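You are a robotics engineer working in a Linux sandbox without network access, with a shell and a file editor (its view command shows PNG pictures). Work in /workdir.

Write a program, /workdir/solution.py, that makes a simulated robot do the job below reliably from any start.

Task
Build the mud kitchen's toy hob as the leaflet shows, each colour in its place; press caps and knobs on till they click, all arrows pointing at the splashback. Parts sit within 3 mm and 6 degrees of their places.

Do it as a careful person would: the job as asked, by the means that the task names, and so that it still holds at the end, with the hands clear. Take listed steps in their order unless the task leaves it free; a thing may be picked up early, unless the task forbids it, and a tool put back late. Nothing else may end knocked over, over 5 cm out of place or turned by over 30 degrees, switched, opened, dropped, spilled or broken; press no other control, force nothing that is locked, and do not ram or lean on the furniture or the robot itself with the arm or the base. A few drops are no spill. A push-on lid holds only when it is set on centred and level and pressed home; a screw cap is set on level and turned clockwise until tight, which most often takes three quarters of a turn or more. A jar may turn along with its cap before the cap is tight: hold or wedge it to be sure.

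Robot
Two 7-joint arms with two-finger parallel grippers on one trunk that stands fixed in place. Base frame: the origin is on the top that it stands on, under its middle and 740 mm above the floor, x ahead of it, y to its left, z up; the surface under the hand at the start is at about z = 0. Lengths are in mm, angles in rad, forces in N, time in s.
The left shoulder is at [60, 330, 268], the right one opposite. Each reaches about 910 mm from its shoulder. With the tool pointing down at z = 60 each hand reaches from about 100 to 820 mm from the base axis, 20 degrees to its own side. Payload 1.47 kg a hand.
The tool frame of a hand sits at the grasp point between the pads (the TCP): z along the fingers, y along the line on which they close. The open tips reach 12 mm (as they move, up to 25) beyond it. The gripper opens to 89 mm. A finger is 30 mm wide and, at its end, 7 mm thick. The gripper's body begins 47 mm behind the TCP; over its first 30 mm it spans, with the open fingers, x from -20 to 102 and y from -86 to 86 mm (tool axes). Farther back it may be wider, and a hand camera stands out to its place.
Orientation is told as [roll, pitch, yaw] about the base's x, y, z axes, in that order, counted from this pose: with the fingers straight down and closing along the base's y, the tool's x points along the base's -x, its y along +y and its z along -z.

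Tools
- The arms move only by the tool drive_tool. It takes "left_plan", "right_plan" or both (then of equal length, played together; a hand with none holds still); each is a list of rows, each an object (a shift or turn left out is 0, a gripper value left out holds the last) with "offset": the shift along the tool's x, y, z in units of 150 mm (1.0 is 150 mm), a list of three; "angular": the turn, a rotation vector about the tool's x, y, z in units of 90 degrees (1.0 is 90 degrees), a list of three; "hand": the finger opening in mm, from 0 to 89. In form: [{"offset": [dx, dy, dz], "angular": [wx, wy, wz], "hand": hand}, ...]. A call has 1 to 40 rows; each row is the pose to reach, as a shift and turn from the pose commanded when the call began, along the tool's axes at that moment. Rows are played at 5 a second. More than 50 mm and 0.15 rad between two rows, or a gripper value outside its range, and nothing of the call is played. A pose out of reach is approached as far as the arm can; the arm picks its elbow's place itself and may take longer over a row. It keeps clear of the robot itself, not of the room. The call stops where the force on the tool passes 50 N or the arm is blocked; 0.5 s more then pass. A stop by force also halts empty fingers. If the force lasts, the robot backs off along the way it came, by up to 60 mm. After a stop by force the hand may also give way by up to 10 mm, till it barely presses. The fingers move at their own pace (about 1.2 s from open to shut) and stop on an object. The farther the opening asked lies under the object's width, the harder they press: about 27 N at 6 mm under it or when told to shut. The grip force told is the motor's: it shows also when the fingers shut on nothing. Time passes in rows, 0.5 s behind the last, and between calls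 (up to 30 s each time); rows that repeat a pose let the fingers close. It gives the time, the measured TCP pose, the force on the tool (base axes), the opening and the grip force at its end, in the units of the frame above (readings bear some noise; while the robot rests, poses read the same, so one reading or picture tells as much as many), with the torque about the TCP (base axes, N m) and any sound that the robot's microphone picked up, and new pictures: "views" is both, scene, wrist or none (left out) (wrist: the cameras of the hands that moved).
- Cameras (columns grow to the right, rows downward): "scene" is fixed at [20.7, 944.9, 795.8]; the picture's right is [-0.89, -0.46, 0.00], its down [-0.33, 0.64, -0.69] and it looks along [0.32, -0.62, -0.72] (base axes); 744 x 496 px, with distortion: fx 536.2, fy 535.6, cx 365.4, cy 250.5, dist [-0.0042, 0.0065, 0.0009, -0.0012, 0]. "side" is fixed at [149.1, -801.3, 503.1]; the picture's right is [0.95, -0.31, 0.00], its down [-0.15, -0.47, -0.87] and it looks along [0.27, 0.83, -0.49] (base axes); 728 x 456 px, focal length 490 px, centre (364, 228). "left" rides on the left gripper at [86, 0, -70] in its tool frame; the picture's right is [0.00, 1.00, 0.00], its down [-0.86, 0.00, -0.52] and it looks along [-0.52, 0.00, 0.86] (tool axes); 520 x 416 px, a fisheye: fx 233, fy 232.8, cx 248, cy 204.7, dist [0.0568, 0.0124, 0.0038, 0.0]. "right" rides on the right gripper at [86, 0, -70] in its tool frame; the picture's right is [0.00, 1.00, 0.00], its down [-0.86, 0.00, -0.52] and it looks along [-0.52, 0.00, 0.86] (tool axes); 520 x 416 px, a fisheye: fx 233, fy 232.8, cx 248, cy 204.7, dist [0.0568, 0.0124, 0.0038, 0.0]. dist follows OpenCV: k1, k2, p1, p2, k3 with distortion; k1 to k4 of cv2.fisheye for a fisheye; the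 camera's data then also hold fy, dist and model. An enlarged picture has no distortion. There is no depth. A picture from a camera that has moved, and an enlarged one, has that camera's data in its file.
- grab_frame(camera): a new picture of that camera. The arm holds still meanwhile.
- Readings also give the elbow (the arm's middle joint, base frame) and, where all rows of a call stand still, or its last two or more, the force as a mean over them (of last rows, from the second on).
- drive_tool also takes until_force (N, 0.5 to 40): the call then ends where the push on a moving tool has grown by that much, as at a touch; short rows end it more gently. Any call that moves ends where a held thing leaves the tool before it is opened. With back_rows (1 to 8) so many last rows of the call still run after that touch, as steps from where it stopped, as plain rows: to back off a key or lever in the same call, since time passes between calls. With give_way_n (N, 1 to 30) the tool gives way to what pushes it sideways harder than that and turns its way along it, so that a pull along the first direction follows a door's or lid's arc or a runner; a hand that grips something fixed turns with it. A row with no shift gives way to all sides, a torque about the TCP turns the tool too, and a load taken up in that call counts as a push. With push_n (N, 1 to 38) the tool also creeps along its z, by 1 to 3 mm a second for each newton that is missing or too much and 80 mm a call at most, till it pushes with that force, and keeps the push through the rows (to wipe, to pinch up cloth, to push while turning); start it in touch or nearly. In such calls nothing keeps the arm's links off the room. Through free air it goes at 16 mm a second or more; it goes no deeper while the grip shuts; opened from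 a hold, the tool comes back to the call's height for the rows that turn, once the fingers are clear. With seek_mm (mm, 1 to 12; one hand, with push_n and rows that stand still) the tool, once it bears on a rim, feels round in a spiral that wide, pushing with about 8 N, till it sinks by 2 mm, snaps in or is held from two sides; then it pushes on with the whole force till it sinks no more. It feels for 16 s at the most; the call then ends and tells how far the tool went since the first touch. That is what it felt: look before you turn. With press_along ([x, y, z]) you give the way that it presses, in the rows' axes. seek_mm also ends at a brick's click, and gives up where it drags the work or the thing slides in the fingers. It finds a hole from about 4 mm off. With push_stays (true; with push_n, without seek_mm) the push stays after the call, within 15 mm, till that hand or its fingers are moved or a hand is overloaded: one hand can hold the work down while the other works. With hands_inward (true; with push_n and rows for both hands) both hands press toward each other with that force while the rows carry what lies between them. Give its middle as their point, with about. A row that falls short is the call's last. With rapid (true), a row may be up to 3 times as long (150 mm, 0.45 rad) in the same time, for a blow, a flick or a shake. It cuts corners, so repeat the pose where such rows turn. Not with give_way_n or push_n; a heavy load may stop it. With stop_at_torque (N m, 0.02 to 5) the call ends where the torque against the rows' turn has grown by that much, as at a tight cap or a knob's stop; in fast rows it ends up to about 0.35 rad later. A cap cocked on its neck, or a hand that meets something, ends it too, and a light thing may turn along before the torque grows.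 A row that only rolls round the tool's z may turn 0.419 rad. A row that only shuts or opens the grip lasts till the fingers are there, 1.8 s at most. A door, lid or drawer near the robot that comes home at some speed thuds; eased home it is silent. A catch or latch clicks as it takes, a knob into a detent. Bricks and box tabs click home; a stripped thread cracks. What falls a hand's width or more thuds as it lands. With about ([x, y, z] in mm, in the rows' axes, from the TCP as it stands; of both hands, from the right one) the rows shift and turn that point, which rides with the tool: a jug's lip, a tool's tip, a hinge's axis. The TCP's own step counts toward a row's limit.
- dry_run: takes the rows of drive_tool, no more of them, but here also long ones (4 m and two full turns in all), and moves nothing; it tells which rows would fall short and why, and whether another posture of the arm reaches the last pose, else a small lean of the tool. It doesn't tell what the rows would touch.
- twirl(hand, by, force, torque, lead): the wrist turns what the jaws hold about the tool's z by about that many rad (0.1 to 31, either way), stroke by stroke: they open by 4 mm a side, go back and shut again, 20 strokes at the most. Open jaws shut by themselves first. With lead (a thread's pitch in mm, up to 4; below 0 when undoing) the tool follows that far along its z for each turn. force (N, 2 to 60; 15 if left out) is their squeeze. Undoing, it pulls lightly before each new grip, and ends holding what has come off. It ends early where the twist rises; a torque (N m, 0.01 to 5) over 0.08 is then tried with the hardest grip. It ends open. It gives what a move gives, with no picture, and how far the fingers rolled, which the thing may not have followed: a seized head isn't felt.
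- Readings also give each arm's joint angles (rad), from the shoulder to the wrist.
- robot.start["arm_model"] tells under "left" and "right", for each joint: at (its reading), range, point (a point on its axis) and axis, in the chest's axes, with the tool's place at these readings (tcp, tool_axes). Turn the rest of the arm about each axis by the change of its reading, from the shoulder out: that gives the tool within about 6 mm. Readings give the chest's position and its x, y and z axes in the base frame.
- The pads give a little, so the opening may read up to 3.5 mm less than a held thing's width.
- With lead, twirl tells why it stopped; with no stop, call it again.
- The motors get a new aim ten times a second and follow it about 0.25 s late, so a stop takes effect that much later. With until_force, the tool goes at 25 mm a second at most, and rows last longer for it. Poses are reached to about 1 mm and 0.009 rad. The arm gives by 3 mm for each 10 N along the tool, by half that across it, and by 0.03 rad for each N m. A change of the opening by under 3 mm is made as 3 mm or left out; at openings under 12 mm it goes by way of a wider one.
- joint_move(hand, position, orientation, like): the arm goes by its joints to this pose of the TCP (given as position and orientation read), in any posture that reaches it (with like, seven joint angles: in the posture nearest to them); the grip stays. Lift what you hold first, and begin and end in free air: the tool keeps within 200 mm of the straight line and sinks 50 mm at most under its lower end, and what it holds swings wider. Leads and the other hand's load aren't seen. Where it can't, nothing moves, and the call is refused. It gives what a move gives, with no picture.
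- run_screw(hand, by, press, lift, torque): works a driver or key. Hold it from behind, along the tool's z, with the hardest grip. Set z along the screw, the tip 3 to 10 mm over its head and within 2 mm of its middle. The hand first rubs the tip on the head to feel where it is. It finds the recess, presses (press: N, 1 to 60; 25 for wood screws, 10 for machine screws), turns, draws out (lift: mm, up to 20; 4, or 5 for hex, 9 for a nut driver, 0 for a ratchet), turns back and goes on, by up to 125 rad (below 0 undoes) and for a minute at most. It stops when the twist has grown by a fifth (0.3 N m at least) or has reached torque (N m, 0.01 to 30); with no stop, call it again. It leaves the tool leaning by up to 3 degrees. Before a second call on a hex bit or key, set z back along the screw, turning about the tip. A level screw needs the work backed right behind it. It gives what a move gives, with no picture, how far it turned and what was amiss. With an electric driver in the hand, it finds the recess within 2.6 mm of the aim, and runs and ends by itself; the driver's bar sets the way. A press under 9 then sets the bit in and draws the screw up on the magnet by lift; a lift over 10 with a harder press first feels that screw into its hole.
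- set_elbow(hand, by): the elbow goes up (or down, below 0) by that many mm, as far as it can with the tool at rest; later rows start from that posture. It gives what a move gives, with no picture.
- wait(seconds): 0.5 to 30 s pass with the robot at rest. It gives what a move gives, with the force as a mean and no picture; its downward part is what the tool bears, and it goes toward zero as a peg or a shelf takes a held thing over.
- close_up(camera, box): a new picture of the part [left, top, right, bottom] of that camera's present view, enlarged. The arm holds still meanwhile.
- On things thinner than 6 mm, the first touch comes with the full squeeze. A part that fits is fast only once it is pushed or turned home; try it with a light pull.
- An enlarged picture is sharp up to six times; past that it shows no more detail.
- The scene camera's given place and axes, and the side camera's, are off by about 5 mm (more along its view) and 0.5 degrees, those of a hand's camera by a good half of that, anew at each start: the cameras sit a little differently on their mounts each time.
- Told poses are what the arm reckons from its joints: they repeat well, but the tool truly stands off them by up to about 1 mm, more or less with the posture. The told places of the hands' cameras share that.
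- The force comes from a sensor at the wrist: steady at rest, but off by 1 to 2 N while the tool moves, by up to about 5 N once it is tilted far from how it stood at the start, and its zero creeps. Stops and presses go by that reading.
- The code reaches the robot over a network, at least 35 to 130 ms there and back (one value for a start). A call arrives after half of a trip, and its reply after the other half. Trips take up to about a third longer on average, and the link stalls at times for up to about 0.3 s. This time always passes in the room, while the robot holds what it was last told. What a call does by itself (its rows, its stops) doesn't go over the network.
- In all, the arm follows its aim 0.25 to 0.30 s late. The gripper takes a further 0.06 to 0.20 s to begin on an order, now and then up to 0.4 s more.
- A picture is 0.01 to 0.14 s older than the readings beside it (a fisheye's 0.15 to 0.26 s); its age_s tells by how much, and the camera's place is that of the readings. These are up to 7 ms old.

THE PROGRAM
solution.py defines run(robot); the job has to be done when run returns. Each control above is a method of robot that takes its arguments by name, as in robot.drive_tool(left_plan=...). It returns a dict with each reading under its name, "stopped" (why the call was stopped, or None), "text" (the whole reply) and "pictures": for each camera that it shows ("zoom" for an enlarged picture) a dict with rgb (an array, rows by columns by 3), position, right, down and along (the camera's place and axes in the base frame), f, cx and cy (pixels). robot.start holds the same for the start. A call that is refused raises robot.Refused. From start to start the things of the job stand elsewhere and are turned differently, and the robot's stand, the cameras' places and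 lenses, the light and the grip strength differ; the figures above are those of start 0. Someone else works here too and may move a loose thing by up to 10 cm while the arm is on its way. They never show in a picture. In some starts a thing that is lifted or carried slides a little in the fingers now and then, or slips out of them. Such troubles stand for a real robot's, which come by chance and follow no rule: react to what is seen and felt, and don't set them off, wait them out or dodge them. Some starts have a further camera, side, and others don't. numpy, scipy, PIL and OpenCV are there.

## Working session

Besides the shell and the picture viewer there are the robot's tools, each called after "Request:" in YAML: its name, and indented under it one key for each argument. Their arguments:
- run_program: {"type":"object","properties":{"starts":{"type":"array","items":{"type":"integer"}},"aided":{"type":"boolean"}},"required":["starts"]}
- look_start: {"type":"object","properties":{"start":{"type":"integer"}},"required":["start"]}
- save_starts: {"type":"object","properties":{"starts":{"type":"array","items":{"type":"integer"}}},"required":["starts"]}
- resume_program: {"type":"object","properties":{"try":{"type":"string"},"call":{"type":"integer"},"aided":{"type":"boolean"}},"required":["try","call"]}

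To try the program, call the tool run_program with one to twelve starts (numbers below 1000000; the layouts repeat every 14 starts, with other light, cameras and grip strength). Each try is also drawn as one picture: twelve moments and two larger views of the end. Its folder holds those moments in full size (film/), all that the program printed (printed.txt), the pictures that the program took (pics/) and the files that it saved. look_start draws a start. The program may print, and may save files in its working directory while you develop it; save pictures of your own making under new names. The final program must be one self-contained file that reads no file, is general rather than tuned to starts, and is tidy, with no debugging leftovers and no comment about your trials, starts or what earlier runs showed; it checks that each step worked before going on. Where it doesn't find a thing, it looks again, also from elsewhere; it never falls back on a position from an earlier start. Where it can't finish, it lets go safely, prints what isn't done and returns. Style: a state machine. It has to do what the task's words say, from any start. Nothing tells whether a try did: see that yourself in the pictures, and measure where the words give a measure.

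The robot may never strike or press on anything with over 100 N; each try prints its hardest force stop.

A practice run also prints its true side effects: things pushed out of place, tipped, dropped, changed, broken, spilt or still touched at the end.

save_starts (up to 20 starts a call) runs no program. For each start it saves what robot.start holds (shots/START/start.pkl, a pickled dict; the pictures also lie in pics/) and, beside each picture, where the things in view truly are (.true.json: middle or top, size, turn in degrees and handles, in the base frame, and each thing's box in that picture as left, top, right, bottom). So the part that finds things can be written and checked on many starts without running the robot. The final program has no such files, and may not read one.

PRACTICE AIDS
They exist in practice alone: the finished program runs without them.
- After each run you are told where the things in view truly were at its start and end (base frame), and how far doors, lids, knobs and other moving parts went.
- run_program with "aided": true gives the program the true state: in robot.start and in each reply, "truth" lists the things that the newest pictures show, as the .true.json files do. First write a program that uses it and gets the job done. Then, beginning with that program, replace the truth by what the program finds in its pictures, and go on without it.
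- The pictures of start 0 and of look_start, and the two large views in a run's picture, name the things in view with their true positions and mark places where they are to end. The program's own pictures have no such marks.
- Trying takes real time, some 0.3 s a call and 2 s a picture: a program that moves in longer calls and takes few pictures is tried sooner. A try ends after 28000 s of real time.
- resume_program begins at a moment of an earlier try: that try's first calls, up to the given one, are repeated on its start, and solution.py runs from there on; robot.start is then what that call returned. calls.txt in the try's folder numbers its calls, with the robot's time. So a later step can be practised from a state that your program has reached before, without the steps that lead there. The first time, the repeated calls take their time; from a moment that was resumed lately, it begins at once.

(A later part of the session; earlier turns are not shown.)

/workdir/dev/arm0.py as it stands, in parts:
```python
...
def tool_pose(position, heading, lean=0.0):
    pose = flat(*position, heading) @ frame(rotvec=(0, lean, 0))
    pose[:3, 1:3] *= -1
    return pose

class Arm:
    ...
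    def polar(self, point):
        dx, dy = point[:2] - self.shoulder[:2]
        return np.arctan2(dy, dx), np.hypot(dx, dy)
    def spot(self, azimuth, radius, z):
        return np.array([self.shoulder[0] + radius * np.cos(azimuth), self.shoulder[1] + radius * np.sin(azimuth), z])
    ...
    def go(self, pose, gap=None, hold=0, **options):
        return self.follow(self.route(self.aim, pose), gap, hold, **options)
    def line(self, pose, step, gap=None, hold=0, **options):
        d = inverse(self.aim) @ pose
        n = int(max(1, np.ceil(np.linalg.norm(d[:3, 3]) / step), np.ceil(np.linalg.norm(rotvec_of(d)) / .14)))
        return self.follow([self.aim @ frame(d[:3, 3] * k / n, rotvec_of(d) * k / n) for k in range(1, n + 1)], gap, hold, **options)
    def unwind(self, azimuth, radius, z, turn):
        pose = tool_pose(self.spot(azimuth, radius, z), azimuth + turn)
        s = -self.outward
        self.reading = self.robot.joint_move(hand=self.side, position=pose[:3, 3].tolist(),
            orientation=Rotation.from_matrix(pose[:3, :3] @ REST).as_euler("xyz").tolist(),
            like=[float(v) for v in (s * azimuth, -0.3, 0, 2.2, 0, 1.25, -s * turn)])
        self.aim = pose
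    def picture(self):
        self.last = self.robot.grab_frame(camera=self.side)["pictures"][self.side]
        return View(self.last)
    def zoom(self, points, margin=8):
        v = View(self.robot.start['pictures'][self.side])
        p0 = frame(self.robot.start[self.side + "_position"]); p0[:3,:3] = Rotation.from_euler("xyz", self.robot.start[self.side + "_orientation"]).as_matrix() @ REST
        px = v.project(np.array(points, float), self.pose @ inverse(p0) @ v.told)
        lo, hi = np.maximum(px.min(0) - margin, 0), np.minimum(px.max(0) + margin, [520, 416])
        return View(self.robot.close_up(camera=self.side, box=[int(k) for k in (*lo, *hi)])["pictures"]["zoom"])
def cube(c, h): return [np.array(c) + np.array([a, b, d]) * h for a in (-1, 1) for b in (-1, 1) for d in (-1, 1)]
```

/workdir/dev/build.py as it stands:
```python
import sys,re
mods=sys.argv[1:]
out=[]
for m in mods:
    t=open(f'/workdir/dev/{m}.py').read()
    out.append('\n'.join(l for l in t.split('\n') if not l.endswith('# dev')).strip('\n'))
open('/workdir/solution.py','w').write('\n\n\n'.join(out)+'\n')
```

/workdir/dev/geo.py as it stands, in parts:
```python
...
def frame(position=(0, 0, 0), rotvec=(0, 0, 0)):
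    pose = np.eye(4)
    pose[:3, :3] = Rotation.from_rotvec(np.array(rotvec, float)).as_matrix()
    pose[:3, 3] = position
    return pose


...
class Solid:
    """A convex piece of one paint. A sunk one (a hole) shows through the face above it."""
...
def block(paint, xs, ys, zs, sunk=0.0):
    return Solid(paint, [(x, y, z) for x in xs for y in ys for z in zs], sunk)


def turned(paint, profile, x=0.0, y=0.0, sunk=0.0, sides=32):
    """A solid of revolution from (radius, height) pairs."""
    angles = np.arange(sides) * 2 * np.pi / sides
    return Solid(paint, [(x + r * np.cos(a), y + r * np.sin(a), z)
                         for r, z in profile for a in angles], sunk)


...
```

View /tmp/a.png

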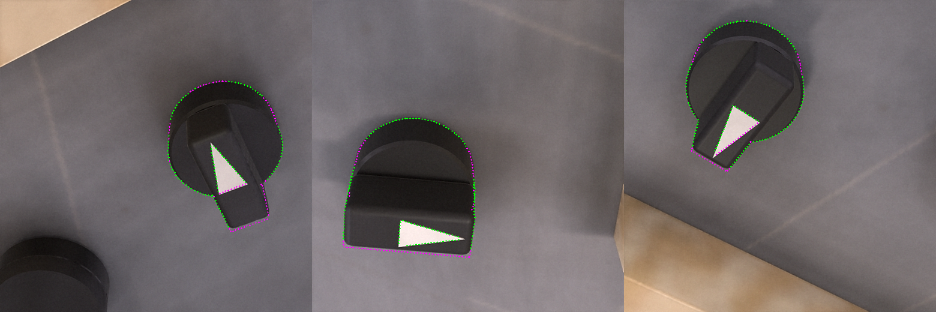

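```bash
cd /workdir/dev; cat > model.py <<'E'
from track import *  # dev
# ---------------------------------------------------------------- the kit and the robot

BOARD_TOP = 34.0
BURNERS = {"red": (-31, 78), "blue": (61, 78), "yellow": (61, -78), "green": (-31, -78)}
SPINDLES = {"red": (-113, 108), "blue": (-113, 36), "yellow": (-113, -36), "green": (-113, -108)}
RING_RADII = {"red": 29.0, "blue": 24.0, "yellow": 29.0, "green": 24.0}
SIGNS = (-1, 1)


def chamfered(paint, radius, bottom, top, chamfer, x=0.0, y=0.0):
    return turned(paint, [(radius, bottom), (radius, top - chamfer), (radius - chamfer, top)], x, y)


def hole(radius, z, x, y):
    return turned("hole", [(radius, z - 0.01), (radius, z)], x, y, sunk=3.0, sides=24)


def disc(paint, radius, height, chamfer):
    return [turned(paint, [(radius - 1, 0), (radius, 1), (radius, height - chamfer),
                           (radius - chamfer, height)])]


def board_solids():
    """Its x runs from the spindles to the slot."""
    solids = [block("wood", (-145, 145), (-160, 160), (0, BOARD_TOP)),
              block("hole", (122, 135.5), (-141, 141), (BOARD_TOP - 0.01, BOARD_TOP), sunk=3.0)]
    for x, y in BURNERS.values():
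        solids += [chamfered("copper", 7.9, BOARD_TOP, 48, 1.2, x, y),
                   chamfered("copper", 5.0, 48, 57.3, 2.0, x, y)]
    for x, y in SPINDLES.values():
        solids += [chamfered("steel", 5.5, BOARD_TOP, 55, 1.0, x, y),
                   chamfered("steel", 3.5, 55, 66, 1.2, x, y)]
    return solids + [hole(5.3, 33.4, x, y) for x in (-73, 103) for y in (-128, -28, 28, 128)]


def support_solids():
    """Its x runs along the middle bar."""
    solids = [block("black", (-50, 50), (-5, 5), (40, 48))]
    for a in SIGNS:
        solids += [block("black", (a * 45, a * 55), (-93, 93), (40, 48)),
                   block("black", (-50, 50), (a * 83, a * 93), (40, 48))]
        for b in SIGNS:
            solids += [block("black", (a * 14, a * 50), (b * 42, b * 50), (40, 48)),
                       turned("black", [(3.4, 0), (4.4, 1), (4.4, 40)], a * 50, b * 88, sides=16)]
    return solids


def knob_solids():
    """Its x is the way that the arrow points."""
    blade = [(a * (15 - inset), b * (5.5 - side), z) for a in SIGNS for b in SIGNS
             for inset, side, z in ((0, 1, 11), (1, 0, 11), (0, 1, 26.4), (1, 0, 26.4), (1, 1, 27.4))]
    arrow = [(x, y, z) for z in (27.5, 27.6) for x, y in ((13.1, 0), (-2, 3.85), (-2, -3.85))]
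    return [chamfered("black", 15.05, 0, 12, 0.5), Solid("black", blade),
            Solid("white", arrow, sunk=1.0)]


def panel_solids():
    plate = [(a * (145 - dx), b * (24 - dy), z) for a in SIGNS for b in SIGNS
             for dx, dy, z in ((0, 0, 0.5), (0, 0, 11.5), (0.5, 0.5, 0), (0.5, 0.5, 12))]
    return [Solid("white", plate)] + [hole(6.2, 11.0, y, 0) for _, y in SPINDLES.values()]


def splashback_solids():
    return [Solid("teal", [(a * (140 - dx), b * (6 - dy), z) for a in SIGNS for b in SIGNS
                           for dx, dy, z in ((0, 0.7, 0.7), (0.7, 0, 0.7), (0, 0.7, 69.3),
                                             (0.7, 0, 69.3), (0.7, 0.7, 0), (0.7, 0.7, 70))])]


def holder_solids():
    return [block("oak", (-60, 60), (a * 6.5, a * 22), (0, 18)) for a in SIGNS]


def leaflet_solids():
    """Its origin lies under the middle of the lower edge; it leans back along x."""
    return [Solid("white", [(x, b * 210, z) for b in SIGNS
                            for x, z in ((0, 7), (3, 5), (148, 264), (151, 262))])]


FINGER_TIPS = ((0, 12, 20, 32, 41, 48, 58, 70, 89),
               (24.6, 25.1, 25.0, 24.6, 23.9, 23.2, 21.6, 18.9, 12.4))
CAMERA_IN_TOOL = np.array([[0, -0.8557, -0.5175, 86], [1, 0, 0, 0],
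                           [0, -0.5175, 0.8557, -70], [0, 0, 0, 1]])


def tip_length(gap):
    return float(np.interp(gap, *FINGER_TIPS))


def gripper_solids(gap, margin=0.0):
    """Fingers, links and palm in the tool's frame."""
    tip, half, m = tip_length(gap), gap / 2, margin
    solids = [block("robot", (-22, 31), (-52, 52), (-150, -45))]
    for s in SIGNS:
        link = ((half - 4, tip - 43), (half + 16, tip - 40),
                (half + 52 - gap / 9, tip - 66 - gap / 5), (half - 12, -70))
        solids += [block("robot", (-15 - m, 15 + m), (s * (half - m), s * (half + 7 + m)), (tip - 43, tip + m)),
                   block("robot", (-10 - m, 10 + m), (s * half, s * (half + 13 + m)), (tip - 45, tip - 11)),
                   Solid("robot", [(x, s * y, z) for x in (-14 - m, 14 + m) for y, z in link])]
    return solids


def wrist_solids():
    """The camera, its bracket, the box opposite and the wrist, in the tool's frame."""
    return [block("robot", (70, 104), (-18, 18), (-105, -67)),
            block("robot", (30, 90), (-12, 12), (-135, -100)),
            block("robot", (-52, -22), (-18, 18), (-115, -72)),
            turned("robot", [(48, -290), (48, -150)], sides=8)]


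def trunk_solids(shoulders):
    """The arms' columns and the post between them, in the base frame."""
    solids = [turned("robot", [(48, 0), (48, 110)], -20, 0, sides=12)]
    for x, y, z in shoulders:
        solids += [turned("robot", [(65, 0), (65, 10)], x, y, sides=16),
                   turned("robot", [(48, 10), (48, 155)], x, y, sides=16),
                   turned("robot", [(75, 155), (75, z + 50)], x, y, sides=12)]
    return solids
E
cat > e2.py <<'E'
import sys,pickle
def run(robot):
    sys.stdout=open('log.txt','w',buffering=1)
    L,R=Arm(robot,'left'),Arm(robot,'right')
    rad=np.radians
    for a in (L,R):
        p=a.aim.copy(); az,r=a.polar(p[:3,3]); p[:3,3]=a.spot(az,min(r,420),300); a.line(p,45)
        a.unwind(rad(105)*a.outward,380,270,rad(90)*a.outward)
    B=robot.start['truth'][0]; c=np.array(B['centre'])
    for a in (L,R):
        s=a.outward
        for az in (105,70,35,0,-32,-62):
            a.go(tool_pose(a.spot(rad(az)*s,400,270),rad(az+90)*s),hold=1); a.picture()
        az,r=a.polar(c)
        for t,dr,side,z in ((135,0,0,190),(45,-70,50,150),(-45,0,-70,190),(-135,-70,-50,150)):
            p=a.spot(az,np.clip(r+dr,280,620),z)+side*np.array([-np.sin(az),np.cos(az),0])
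            a.go(tool_pose(p,a.polar(p)[0]+rad(t)*s),hold=1); a.picture()
        if a is L:
            a.go(tool_pose([c[0]+60,c[1],300],a.polar(c+[60,0,0])[0]+rad(140)*(1 if a.polar(c)[0]>0 else -1)),hold=1); a.picture()
            a.zoom(cube([c[0]+280,c[1],100],np.array([40,260,80])))
        a.go(tool_pose(a.spot(rad(100)*s,320,300),rad(100)*s))
E
python3 build.py geo arm0 e2
```

```text
(no output)
```

Request:
run_program:
  starts: [140,141,142,143,144,145,146]
  aided: true

```text
start 140: the program crashed; ended at 76 s after 50 calls; force stops 0; side effects: none; picture: runs/008_start140/film.png
truly, at the start (base frame, mm): toy hob board middle [398.0, 143.0, 33.0], turned -89.0 degrees; red burner ring middle [515.0, -74.0, 7.0], turned -99.0 degrees; blue burner ring middle [587.0, 360.0, 7.0], turned 123.0 degrees; yellow burner ring middle [316.0, 686.0, 7.0], turned 176.0 degrees; green burner ring middle [258.0, -141.0, 7.0], turned 122.0 degrees; black pan support middle [450.0, 485.0, 24.0], turned -91.0 degrees; black pan support middle [403.0, -193.0, 24.0], turned -91.0 degrees; white knob panel middle [391.0, 583.0, 6.0], turned 1.0 degrees; red knob collar middle [195.0, -345.0, 4.0], turned -157.0 degrees; blue knob collar middle [92.0, 432.0, 4.0], turned 141.0 degrees; yellow knob collar middle [225.0, 445.0, 4.0], turned 143.0 degrees; green knob collar middle [123.0, -59.0, 4.0], turned 145.0 degrees; teal splashback middle [454.0, -337.0, 41.0], turned 17.0 degrees; black burner cap middle [208.0, 237.0, 7.0], turned -101.0 degrees; black burner cap middle [209.0, 42.0, 7.0], turned -87.0 degrees; black burner cap middle [310.0, -57.0, 7.0], turned -96.0 degrees
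truly, at the end (base frame, mm): toy hob board middle [398.0, 143.0, 33.0], turned -89.0 degrees; red burner ring middle [515.0, -74.0, 7.0], turned -99.0 degrees; blue burner ring middle [587.0, 360.0, 7.0], turned 123.0 degrees; yellow burner ring middle [316.0, 686.0, 7.0], turned 176.0 degrees; green burner ring middle [258.0, -141.0, 7.0], turned 122.0 degrees; black pan support middle [450.0, 485.0, 24.0], turned -91.0 degrees; black pan support middle [403.0, -193.0, 24.0], turned -91.0 degrees; white knob panel middle [391.0, 583.0, 6.0], turned 1.0 degrees; red knob collar middle [195.0, -345.0, 4.0], turned -157.0 degrees; blue knob collar middle [92.0, 432.0, 4.0], turned 141.0 degrees; yellow knob collar middle [225.0, 445.0, 4.0], turned 143.0 degrees; green knob collar middle [123.0, -59.0, 4.0], turned 145.0 degrees; teal splashback middle [454.0, -337.0, 41.0], turned 17.0 degrees; black burner cap middle [208.0, 237.0, 7.0], turned -101.0 degrees; black burner cap middle [209.0, 42.0, 7.0], turned -87.0 degrees; black burner cap middle [310.0, -57.0, 7.0], turned -96.0 degrees
Traceback (most recent call last):
  File "solution.py", line 268, in run
    a.go(tool_pose(a.spot(rad(100)*s,320,300),rad(100)*s))
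    ~~~~^^^^^^^^^^^^^^^^^^^^^^^^^^^^^^^^^^^^^^^^^^^^^^^^^^
  File "solution.py", line 224, in go
    return self.follow(self.route(self.aim, pose), gap, hold, **options)
           ~~~~~~~~~~~^^^^^^^^^^^^^^^^^^^^^^^^^^^^^^^^^^^^^^^^^^^^^^^^^^
  File "solution.py", line 215, in follow
    self.reading = self.robot.drive_tool(**{self.side + "_plan": self.rows(part, gap)}, **options)
                   ~~~~~~~~~~~~~~~~~~~~~^^^^^^^^^^^^^^^^^^^^^^^^^^^^^^^^^^^^^^^^^^^^^^^^^^^^^^^^^^
Refused: row 1 steps farther than a row can; nothing moved

start 141: the program crashed; ended at 38 s after 28 calls; force stops 0; side effects: none; picture: runs/008_start141/film.png
truly, at the start (base frame, mm): toy hob board middle [343.0, -144.0, 33.0], turned 91.0 degrees; red burner ring middle [564.0, -315.0, 7.0], turned -145.0 degrees; blue burner ring middle [539.0, -26.0, 7.0], turned 11.0 degrees; yellow burner ring middle [528.0, 115.0, 7.0], turned -89.0 degrees; green burner ring middle [587.0, -440.0, 7.0], turned -47.0 degrees; black pan support middle [431.0, 225.0, 24.0], turned -91.0 degrees; black pan support middle [444.0, -501.0, 24.0], turned -88.0 degrees; white knob panel middle [471.0, 333.0, 6.0], turned 4.0 degrees; red knob collar middle [236.0, -444.0, 4.0], turned -160.0 degrees; blue knob collar middle [273.0, 264.0, 4.0], turned -167.0 degrees; yellow knob collar middle [85.0, -51.0, 4.0], turned 20.0 degrees; green knob collar middle [140.0, -276.0, 4.0], turned 1.0 degrees; teal splashback middle [445.0, -625.0, 41.0], turned -11.0 degrees; black burner cap middle [269.0, 105.0, 7.0], turned -126.0 degrees; black burner cap middle [74.0, -247.0, 7.0], turned -71.0 degrees; black burner cap middle [402.0, -386.0, 7.0], turned -71.0 degrees
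truly, at the end (base frame, mm): toy hob board middle [343.0, -144.0, 33.0], turned 91.0 degrees; red burner ring middle [564.0, -315.0, 7.0], turned -145.0 degrees; blue burner ring middle [539.0, -26.0, 7.0], turned 11.0 degrees; yellow burner ring middle [528.0, 115.0, 7.0], turned -89.0 degrees; green burner ring middle [587.0, -440.0, 7.0], turned -47.0 degrees; black pan support middle [431.0, 225.0, 24.0], turned -91.0 degrees; black pan support middle [444.0, -501.0, 24.0], turned -88.0 degrees; white knob panel middle [471.0, 333.0, 6.0], turned 4.0 degrees; red knob collar middle [236.0, -444.0, 4.0], turned -160.0 degrees; blue knob collar middle [273.0, 264.0, 4.0], turned -167.0 degrees; yellow knob collar middle [85.0, -51.0, 4.0], turned 20.0 degrees; green knob collar middle [140.0, -276.0, 4.0], turned 1.0 degrees; teal splashback middle [445.0, -625.0, 41.0], turned -11.0 degrees; black burner cap middle [269.0, 105.0, 7.0], turned -126.0 degrees; black burner cap middle [74.0, -247.0, 7.0], turned -71.0 degrees; black burner cap middle [402.0, -386.0, 7.0], turned -71.0 degrees
Traceback (most recent call last):
  File "solution.py", line 268, in run
    a.go(tool_pose(a.spot(rad(100)*s,320,300),rad(100)*s))
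    ~~~~^^^^^^^^^^^^^^^^^^^^^^^^^^^^^^^^^^^^^^^^^^^^^^^^^^
  File "solution.py", line 224, in go
    return self.follow(self.route(self.aim, pose), gap, hold, **options)
           ~~~~~~~~~~~^^^^^^^^^^^^^^^^^^^^^^^^^^^^^^^^^^^^^^^^^^^^^^^^^^
  File "solution.py", line 215, in follow
    self.reading = self.robot.drive_tool(**{self.side + "_plan": self.rows(part, gap)}, **options)
                   ~~~~~~~~~~~~~~~~~~~~~^^^^^^^^^^^^^^^^^^^^^^^^^^^^^^^^^^^^^^^^^^^^^^^^^^^^^^^^^^
Refused: row 1 steps farther than a row can; nothing moved

start 142: the program crashed; ended at 36 s after 28 calls; force stops 0; side effects: none; picture: runs/008_start142/film.png
truly, at the start (base frame, mm): toy hob board middle [391.0, -35.0, 33.0], turned -89.0 degrees; red burner ring middle [76.0, -135.0, 7.0], turned -50.0 degrees; blue burner ring middle [338.0, 252.0, 7.0], turned 176.0 degrees; yellow burner ring middle [517.0, 176.0, 7.0], turned -85.0 degrees; green burner ring middle [458.0, -264.0, 7.0], turned 94.0 degrees; black pan support middle [552.0, 307.0, 24.0], turned 71.0 degrees; black pan support middle [540.0, -394.0, 24.0], turned -95.0 degrees; white knob panel middle [381.0, 471.0, 6.0], turned 0.0 degrees; red knob collar middle [154.0, -558.0, 4.0], turned -35.0 degrees; blue knob collar middle [159.0, -6.0, 4.0], turned -172.0 degrees; yellow knob collar middle [174.0, 149.0, 4.0], turned -1.0 degrees; green knob collar middle [265.0, -411.0, 4.0], turned 127.0 degrees; teal splashback middle [484.0, -514.0, 41.0], turned -12.0 degrees; black burner cap middle [265.0, 171.0, 7.0], turned -78.0 degrees; black burner cap middle [296.0, -252.0, 7.0], turned -38.0 degrees; black burner cap middle [385.0, -333.0, 7.0], turned 153.0 degrees
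truly, at the end (base frame, mm): toy hob board middle [391.0, -35.0, 33.0], turned -89.0 degrees; red burner ring middle [76.0, -135.0, 7.0], turned -50.0 degrees; blue burner ring middle [338.0, 252.0, 7.0], turned 176.0 degrees; yellow burner ring middle [517.0, 176.0, 7.0], turned -85.0 degrees; green burner ring middle [458.0, -264.0, 7.0], turned 94.0 degrees; black pan support middle [552.0, 307.0, 24.0], turned 71.0 degrees; black pan support middle [540.0, -394.0, 24.0], turned -95.0 degrees; white knob panel middle [381.0, 471.0, 6.0], turned 0.0 degrees; red knob collar middle [154.0, -558.0, 4.0], turned -35.0 degrees; blue knob collar middle [159.0, -6.0, 4.0], turned -172.0 degrees; yellow knob collar middle [174.0, 149.0, 4.0], turned -1.0 degrees; green knob collar middle [265.0, -411.0, 4.0], turned 127.0 degrees; teal splashback middle [484.0, -514.0, 41.0], turned -12.0 degrees; black burner cap middle [265.0, 171.0, 7.0], turned -78.0 degrees; black burner cap middle [296.0, -252.0, 7.0], turned -38.0 degrees; black burner cap middle [385.0, -333.0, 7.0], turned 153.0 degrees
Traceback (most recent call last):
  File "solution.py", line 268, in run
    a.go(tool_pose(a.spot(rad(100)*s,320,300),rad(100)*s))
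    ~~~~^^^^^^^^^^^^^^^^^^^^^^^^^^^^^^^^^^^^^^^^^^^^^^^^^^
  File "solution.py", line 224, in go
    return self.follow(self.route(self.aim, pose), gap, hold, **options)
           ~~~~~~~~~~~^^^^^^^^^^^^^^^^^^^^^^^^^^^^^^^^^^^^^^^^^^^^^^^^^^
  File "solution.py", line 215, in follow
    self.reading = self.robot.drive_tool(**{self.side + "_plan": self.rows(part, gap)}, **options)
                   ~~~~~~~~~~~~~~~~~~~~~^^^^^^^^^^^^^^^^^^^^^^^^^^^^^^^^^^^^^^^^^^^^^^^^^^^^^^^^^^
Refused: row 1 steps farther than a row can; nothing moved

start 143: the program crashed; ended at 74 s after 50 calls; force stops 0; side effects: none; picture: runs/008_start143/film.png
truly, at the start (base frame, mm): toy hob board middle [404.0, 152.0, 33.0], turned -90.0 degrees; red burner ring middle [595.0, -69.0, 7.0], turned -101.0 degrees; blue burner ring middle [434.0, 357.0, 7.0], turned -83.0 degrees; yellow burner ring middle [565.0, 362.0, 7.0], turned -89.0 degrees; green burner ring middle [437.0, -87.0, 7.0], turned -128.0 degrees; black pan support middle [479.0, 487.0, 24.0], turned -82.0 degrees; black pan support middle [461.0, -212.0, 24.0], turned -84.0 degrees; white knob panel middle [360.0, 646.0, 6.0], turned 170.0 degrees; red knob collar middle [112.0, -185.0, 4.0], turned 46.0 degrees; blue knob collar middle [89.0, 217.0, 4.0], turned -52.0 degrees; yellow knob collar middle [166.0, 324.0, 4.0], turned -50.0 degrees; green knob collar middle [211.0, 127.0, 4.0], turned -179.0 degrees; teal splashback middle [327.0, -318.0, 41.0], turned 5.0 degrees; black burner cap middle [240.0, 374.0, 7.0], turned 179.0 degrees; black burner cap middle [206.0, -23.0, 7.0], turned 90.0 degrees; black burner cap middle [366.0, -96.0, 7.0], turned 177.0 degrees
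truly, at the end (base frame, mm): toy hob board middle [404.0, 152.0, 33.0], turned -90.0 degrees; red burner ring middle [595.0, -69.0, 7.0], turned -101.0 degrees; blue burner ring middle [434.0, 357.0, 7.0], turned -83.0 degrees; yellow burner ring middle [565.0, 362.0, 7.0], turned -89.0 degrees; green burner ring middle [437.0, -87.0, 7.0], turned -128.0 degrees; black pan support middle [479.0, 487.0, 24.0], turned -82.0 degrees; black pan support middle [461.0, -212.0, 24.0], turned -84.0 degrees; white knob panel middle [360.0, 646.0, 6.0], turned 170.0 degrees; red knob collar middle [112.0, -185.0, 4.0], turned 46.0 degrees; blue knob collar middle [89.0, 217.0, 4.0], turned -52.0 degrees; yellow knob collar middle [166.0, 324.0, 4.0], turned -50.0 degrees; green knob collar middle [211.0, 127.0, 4.0], turned -179.0 degrees; teal splashback middle [327.0, -318.0, 41.0], turned 5.0 degrees; black burner cap middle [240.0, 374.0, 7.0], turned 179.0 degrees; black burner cap middle [206.0, -23.0, 7.0], turned 90.0 degrees; black burner cap middle [366.0, -96.0, 7.0], turned 177.0 degrees
Traceback (most recent call last):
  File "solution.py", line 268, in run
    a.go(tool_pose(a.spot(rad(100)*s,320,300),rad(100)*s))
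    ~~~~^^^^^^^^^^^^^^^^^^^^^^^^^^^^^^^^^^^^^^^^^^^^^^^^^^
  File "solution.py", line 224, in go
    return self.follow(self.route(self.aim, pose), gap, hold, **options)
           ~~~~~~~~~~~^^^^^^^^^^^^^^^^^^^^^^^^^^^^^^^^^^^^^^^^^^^^^^^^^^
  File "solution.py", line 215, in follow
    self.reading = self.robot.drive_tool(**{self.side + "_plan": self.rows(part, gap)}, **options)
                   ~~~~~~~~~~~~~~~~~~~~~^^^^^^^^^^^^^^^^^^^^^^^^^^^^^^^^^^^^^^^^^^^^^^^^^^^^^^^^^^
Refused: row 1 steps farther than a row can; nothing moved

start 144: the program crashed; ended at 37 s after 28 calls; force stops 0; side effects: none; picture: runs/008_start144/film.png
truly, at the start (base frame, mm): toy hob board middle [333.0, -9.0, 33.0], turned -89.0 degrees; red burner ring middle [470.0, -222.0, 7.0], turned -90.0 degrees; blue burner ring middle [361.0, 232.0, 7.0], turned -78.0 degrees; yellow burner ring middle [441.0, 222.0, 7.0], turned -95.0 degrees; green burner ring middle [353.0, -233.0, 7.0], turned -90.0 degrees; black pan support middle [424.0, 341.0, 24.0], turned -87.0 degrees; black pan support middle [400.0, -335.0, 24.0], turned -89.0 degrees; white knob panel middle [256.0, 407.0, 6.0], turned -93.0 degrees; red knob collar middle [161.0, -358.0, 4.0], turned 15.0 degrees; blue knob collar middle [399.0, 513.0, 4.0], turned -78.0 degrees; yellow knob collar middle [102.0, 118.0, 4.0], turned -58.0 degrees; green knob collar middle [412.0, -518.0, 4.0], turned -146.0 degrees; teal splashback middle [335.0, -445.0, 41.0], turned 0.0 degrees; black burner cap middle [228.0, 208.0, 7.0], turned 131.0 degrees; black burner cap middle [149.0, -131.0, 7.0], turned -172.0 degrees; black burner cap middle [281.0, -215.0, 7.0], turned -94.0 degrees
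truly, at the end (base frame, mm): toy hob board middle [333.0, -9.0, 33.0], turned -89.0 degrees; red burner ring middle [470.0, -222.0, 7.0], turned -90.0 degrees; blue burner ring middle [361.0, 232.0, 7.0], turned -78.0 degrees; yellow burner ring middle [441.0, 222.0, 7.0], turned -95.0 degrees; green burner ring middle [353.0, -233.0, 7.0], turned -90.0 degrees; black pan support middle [424.0, 341.0, 24.0], turned -87.0 degrees; black pan support middle [400.0, -335.0, 24.0], turned -89.0 degrees; white knob panel middle [256.0, 407.0, 6.0], turned -93.0 degrees; red knob collar middle [161.0, -358.0, 4.0], turned 15.0 degrees; blue knob collar middle [399.0, 513.0, 4.0], turned -78.0 degrees; yellow knob collar middle [102.0, 118.0, 4.0], turned -58.0 degrees; green knob collar middle [412.0, -518.0, 4.0], turned -146.0 degrees; teal splashback middle [335.0, -445.0, 41.0], turned 0.0 degrees; black burner cap middle [228.0, 208.0, 7.0], turned 131.0 degrees; black burner cap middle [149.0, -131.0, 7.0], turned -172.0 degrees; black burner cap middle [281.0, -215.0, 7.0], turned -94.0 degrees
Traceback (most recent call last):
  File "solution.py", line 268, in run
    a.go(tool_pose(a.spot(rad(100)*s,320,300),rad(100)*s))
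    ~~~~^^^^^^^^^^^^^^^^^^^^^^^^^^^^^^^^^^^^^^^^^^^^^^^^^^
  File "solution.py", line 224, in go
    return self.follow(self.route(self.aim, pose), gap, hold, **options)
           ~~~~~~~~~~~^^^^^^^^^^^^^^^^^^^^^^^^^^^^^^^^^^^^^^^^^^^^^^^^^^
  File "solution.py", line 215, in follow
    self.reading = self.robot.drive_tool(**{self.side + "_plan": self.rows(part, gap)}, **options)
                   ~~~~~~~~~~~~~~~~~~~~~^^^^^^^^^^^^^^^^^^^^^^^^^^^^^^^^^^^^^^^^^^^^^^^^^^^^^^^^^^
Refused: row 1 steps farther than a row can; nothing moved

start 145: the program crashed; ended at 74 s after 50 calls; force stops 0; side effects: none; picture: runs/008_start145/film.png
truly, at the start (base frame, mm): toy hob board middle [356.0, 208.0, 33.0], turned -91.0 degrees; red burner ring middle [475.0, -20.0, 7.0], turned 93.0 degrees; blue burner ring middle [146.0, 235.0, 7.0], turned -99.0 degrees; yellow burner ring middle [408.0, 440.0, 7.0], turned -78.0 degrees; green burner ring middle [134.0, 85.0, 7.0], turned 97.0 degrees; black pan support middle [413.0, 580.0, 24.0], turned -88.0 degrees; black pan support middle [496.0, -154.0, 24.0], turned -73.0 degrees; white knob panel middle [220.0, 721.0, 6.0], turned 7.0 degrees; red knob collar middle [136.0, -21.0, 4.0], turned -91.0 degrees; blue knob collar middle [100.0, 621.0, 4.0], turned 180.0 degrees; yellow knob collar middle [43.0, 471.0, 4.0], turned -112.0 degrees; green knob collar middle [181.0, -191.0, 4.0], turned 53.0 degrees; teal splashback middle [379.0, -292.0, 41.0], turned -6.0 degrees; black burner cap middle [229.0, 446.0, 7.0], turned 54.0 degrees; black burner cap middle [248.0, -24.0, 7.0], turned -41.0 degrees; black burner cap middle [403.0, -9.0, 7.0], turned -24.0 degrees
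truly, at the end (base frame, mm): toy hob board middle [356.0, 208.0, 33.0], turned -91.0 degrees; red burner ring middle [475.0, -20.0, 7.0], turned 93.0 degrees; blue burner ring middle [146.0, 235.0, 7.0], turned -99.0 degrees; yellow burner ring middle [408.0, 440.0, 7.0], turned -78.0 degrees; green burner ring middle [134.0, 85.0, 7.0], turned 97.0 degrees; black pan support middle [413.0, 580.0, 24.0], turned -88.0 degrees; black pan support middle [496.0, -154.0, 24.0], turned -73.0 degrees; white knob panel middle [220.0, 721.0, 6.0], turned 7.0 degrees; red knob collar middle [136.0, -21.0, 4.0], turned -91.0 degrees; blue knob collar middle [100.0, 621.0, 4.0], turned 180.0 degrees; yellow knob collar middle [43.0, 471.0, 4.0], turned -112.0 degrees; green knob collar middle [181.0, -191.0, 4.0], turned 53.0 degrees; teal splashback middle [379.0, -292.0, 41.0], turned -6.0 degrees; black burner cap middle [229.0, 446.0, 7.0], turned 54.0 degrees; black burner cap middle [248.0, -24.0, 7.0], turned -41.0 degrees; black burner cap middle [403.0, -9.0, 7.0], turned -24.0 degrees
Traceback (most recent call last):
  File "solution.py", line 268, in run
    a.go(tool_pose(a.spot(rad(100)*s,320,300),rad(100)*s))
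    ~~~~^^^^^^^^^^^^^^^^^^^^^^^^^^^^^^^^^^^^^^^^^^^^^^^^^^
  File "solution.py", line 224, in go
    return self.follow(self.route(self.aim, pose), gap, hold, **options)
           ~~~~~~~~~~~^^^^^^^^^^^^^^^^^^^^^^^^^^^^^^^^^^^^^^^^^^^^^^^^^^
  File "solution.py", line 215, in follow
    self.reading = self.robot.drive_tool(**{self.side + "_plan": self.rows(part, gap)}, **options)
                   ~~~~~~~~~~~~~~~~~~~~~^^^^^^^^^^^^^^^^^^^^^^^^^^^^^^^^^^^^^^^^^^^^^^^^^^^^^^^^^^
Refused: row 1 steps farther than a row can; nothing moved

start 146: the program crashed; ended at 37 s after 28 calls; force stops 0; side effects: none; picture: runs/008_start146/film.png
truly, at the start (base frame, mm): toy hob board middle [381.0, -245.0, 33.0], turned -88.0 degrees; red burner ring middle [520.0, -481.0, 7.0], turned -103.0 degrees; blue burner ring middle [21.0, -87.0, 7.0], turned -78.0 degrees; yellow burner ring middle [93.0, -190.0, 7.0], turned 114.0 degrees; green burner ring middle [428.0, -463.0, 7.0], turned -79.0 degrees; black pan support middle [444.0, 84.0, 24.0], turned -100.0 degrees; black pan support middle [463.0, -600.0, 24.0], turned -91.0 degrees; white knob panel middle [578.0, 232.0, 6.0], turned 178.0 degrees; red knob collar middle [186.0, -688.0, 4.0], turned -120.0 degrees; blue knob collar middle [291.0, 175.0, 4.0], turned 29.0 degrees; yellow knob collar middle [254.0, 47.0, 4.0], turned -94.0 degrees; green knob collar middle [174.0, -514.0, 4.0], turned -32.0 degrees; teal splashback middle [435.0, -725.0, 41.0], turned 1.0 degrees; black burner cap middle [244.0, -26.0, 7.0], turned -138.0 degrees; black burner cap middle [150.0, -409.0, 7.0], turned -98.0 degrees; black burner cap middle [339.0, -473.0, 7.0], turned -104.0 degrees
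truly, at the end (base frame, mm): toy hob board middle [381.0, -245.0, 33.0], turned -88.0 degrees; red burner ring middle [520.0, -481.0, 7.0], turned -103.0 degrees; blue burner ring middle [21.0, -87.0, 7.0], turned -78.0 degrees; yellow burner ring middle [93.0, -190.0, 7.0], turned 114.0 degrees; green burner ring middle [428.0, -463.0, 7.0], turned -79.0 degrees; black pan support middle [444.0, 84.0, 24.0], turned -100.0 degrees; black pan support middle [463.0, -600.0, 24.0], turned -91.0 degrees; white knob panel middle [578.0, 232.0, 6.0], turned 178.0 degrees; red knob collar middle [186.0, -688.0, 4.0], turned -120.0 degrees; blue knob collar middle [291.0, 175.0, 4.0], turned 29.0 degrees; yellow knob collar middle [254.0, 47.0, 4.0], turned -94.0 degrees; green knob collar middle [174.0, -514.0, 4.0], turned -32.0 degrees; teal splashback middle [435.0, -725.0, 41.0], turned 1.0 degrees; black burner cap middle [244.0, -26.0, 7.0], turned -138.0 degrees; black burner cap middle [150.0, -409.0, 7.0], turned -98.0 degrees; black burner cap middle [339.0, -473.0, 7.0], turned -104.0 degrees
Traceback (most recent call last):
  File "solution.py", line 268, in run
    a.go(tool_pose(a.spot(rad(100)*s,320,300),rad(100)*s))
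    ~~~~^^^^^^^^^^^^^^^^^^^^^^^^^^^^^^^^^^^^^^^^^^^^^^^^^^
  File "solution.py", line 224, in go
    return self.follow(self.route(self.aim, pose), gap, hold, **options)
           ~~~~~~~~~~~^^^^^^^^^^^^^^^^^^^^^^^^^^^^^^^^^^^^^^^^^^^^^^^^^^
  File "solution.py", line 215, in follow
    self.reading = self.robot.drive_tool(**{self.side + "_plan": self.rows(part, gap)}, **options)
                   ~~~~~~~~~~~~~~~~~~~~~^^^^^^^^^^^^^^^^^^^^^^^^^^^^^^^^^^^^^^^^^^^^^^^^^^^^^^^^^^
Refused: row 1 steps farther than a row can; nothing moved
```

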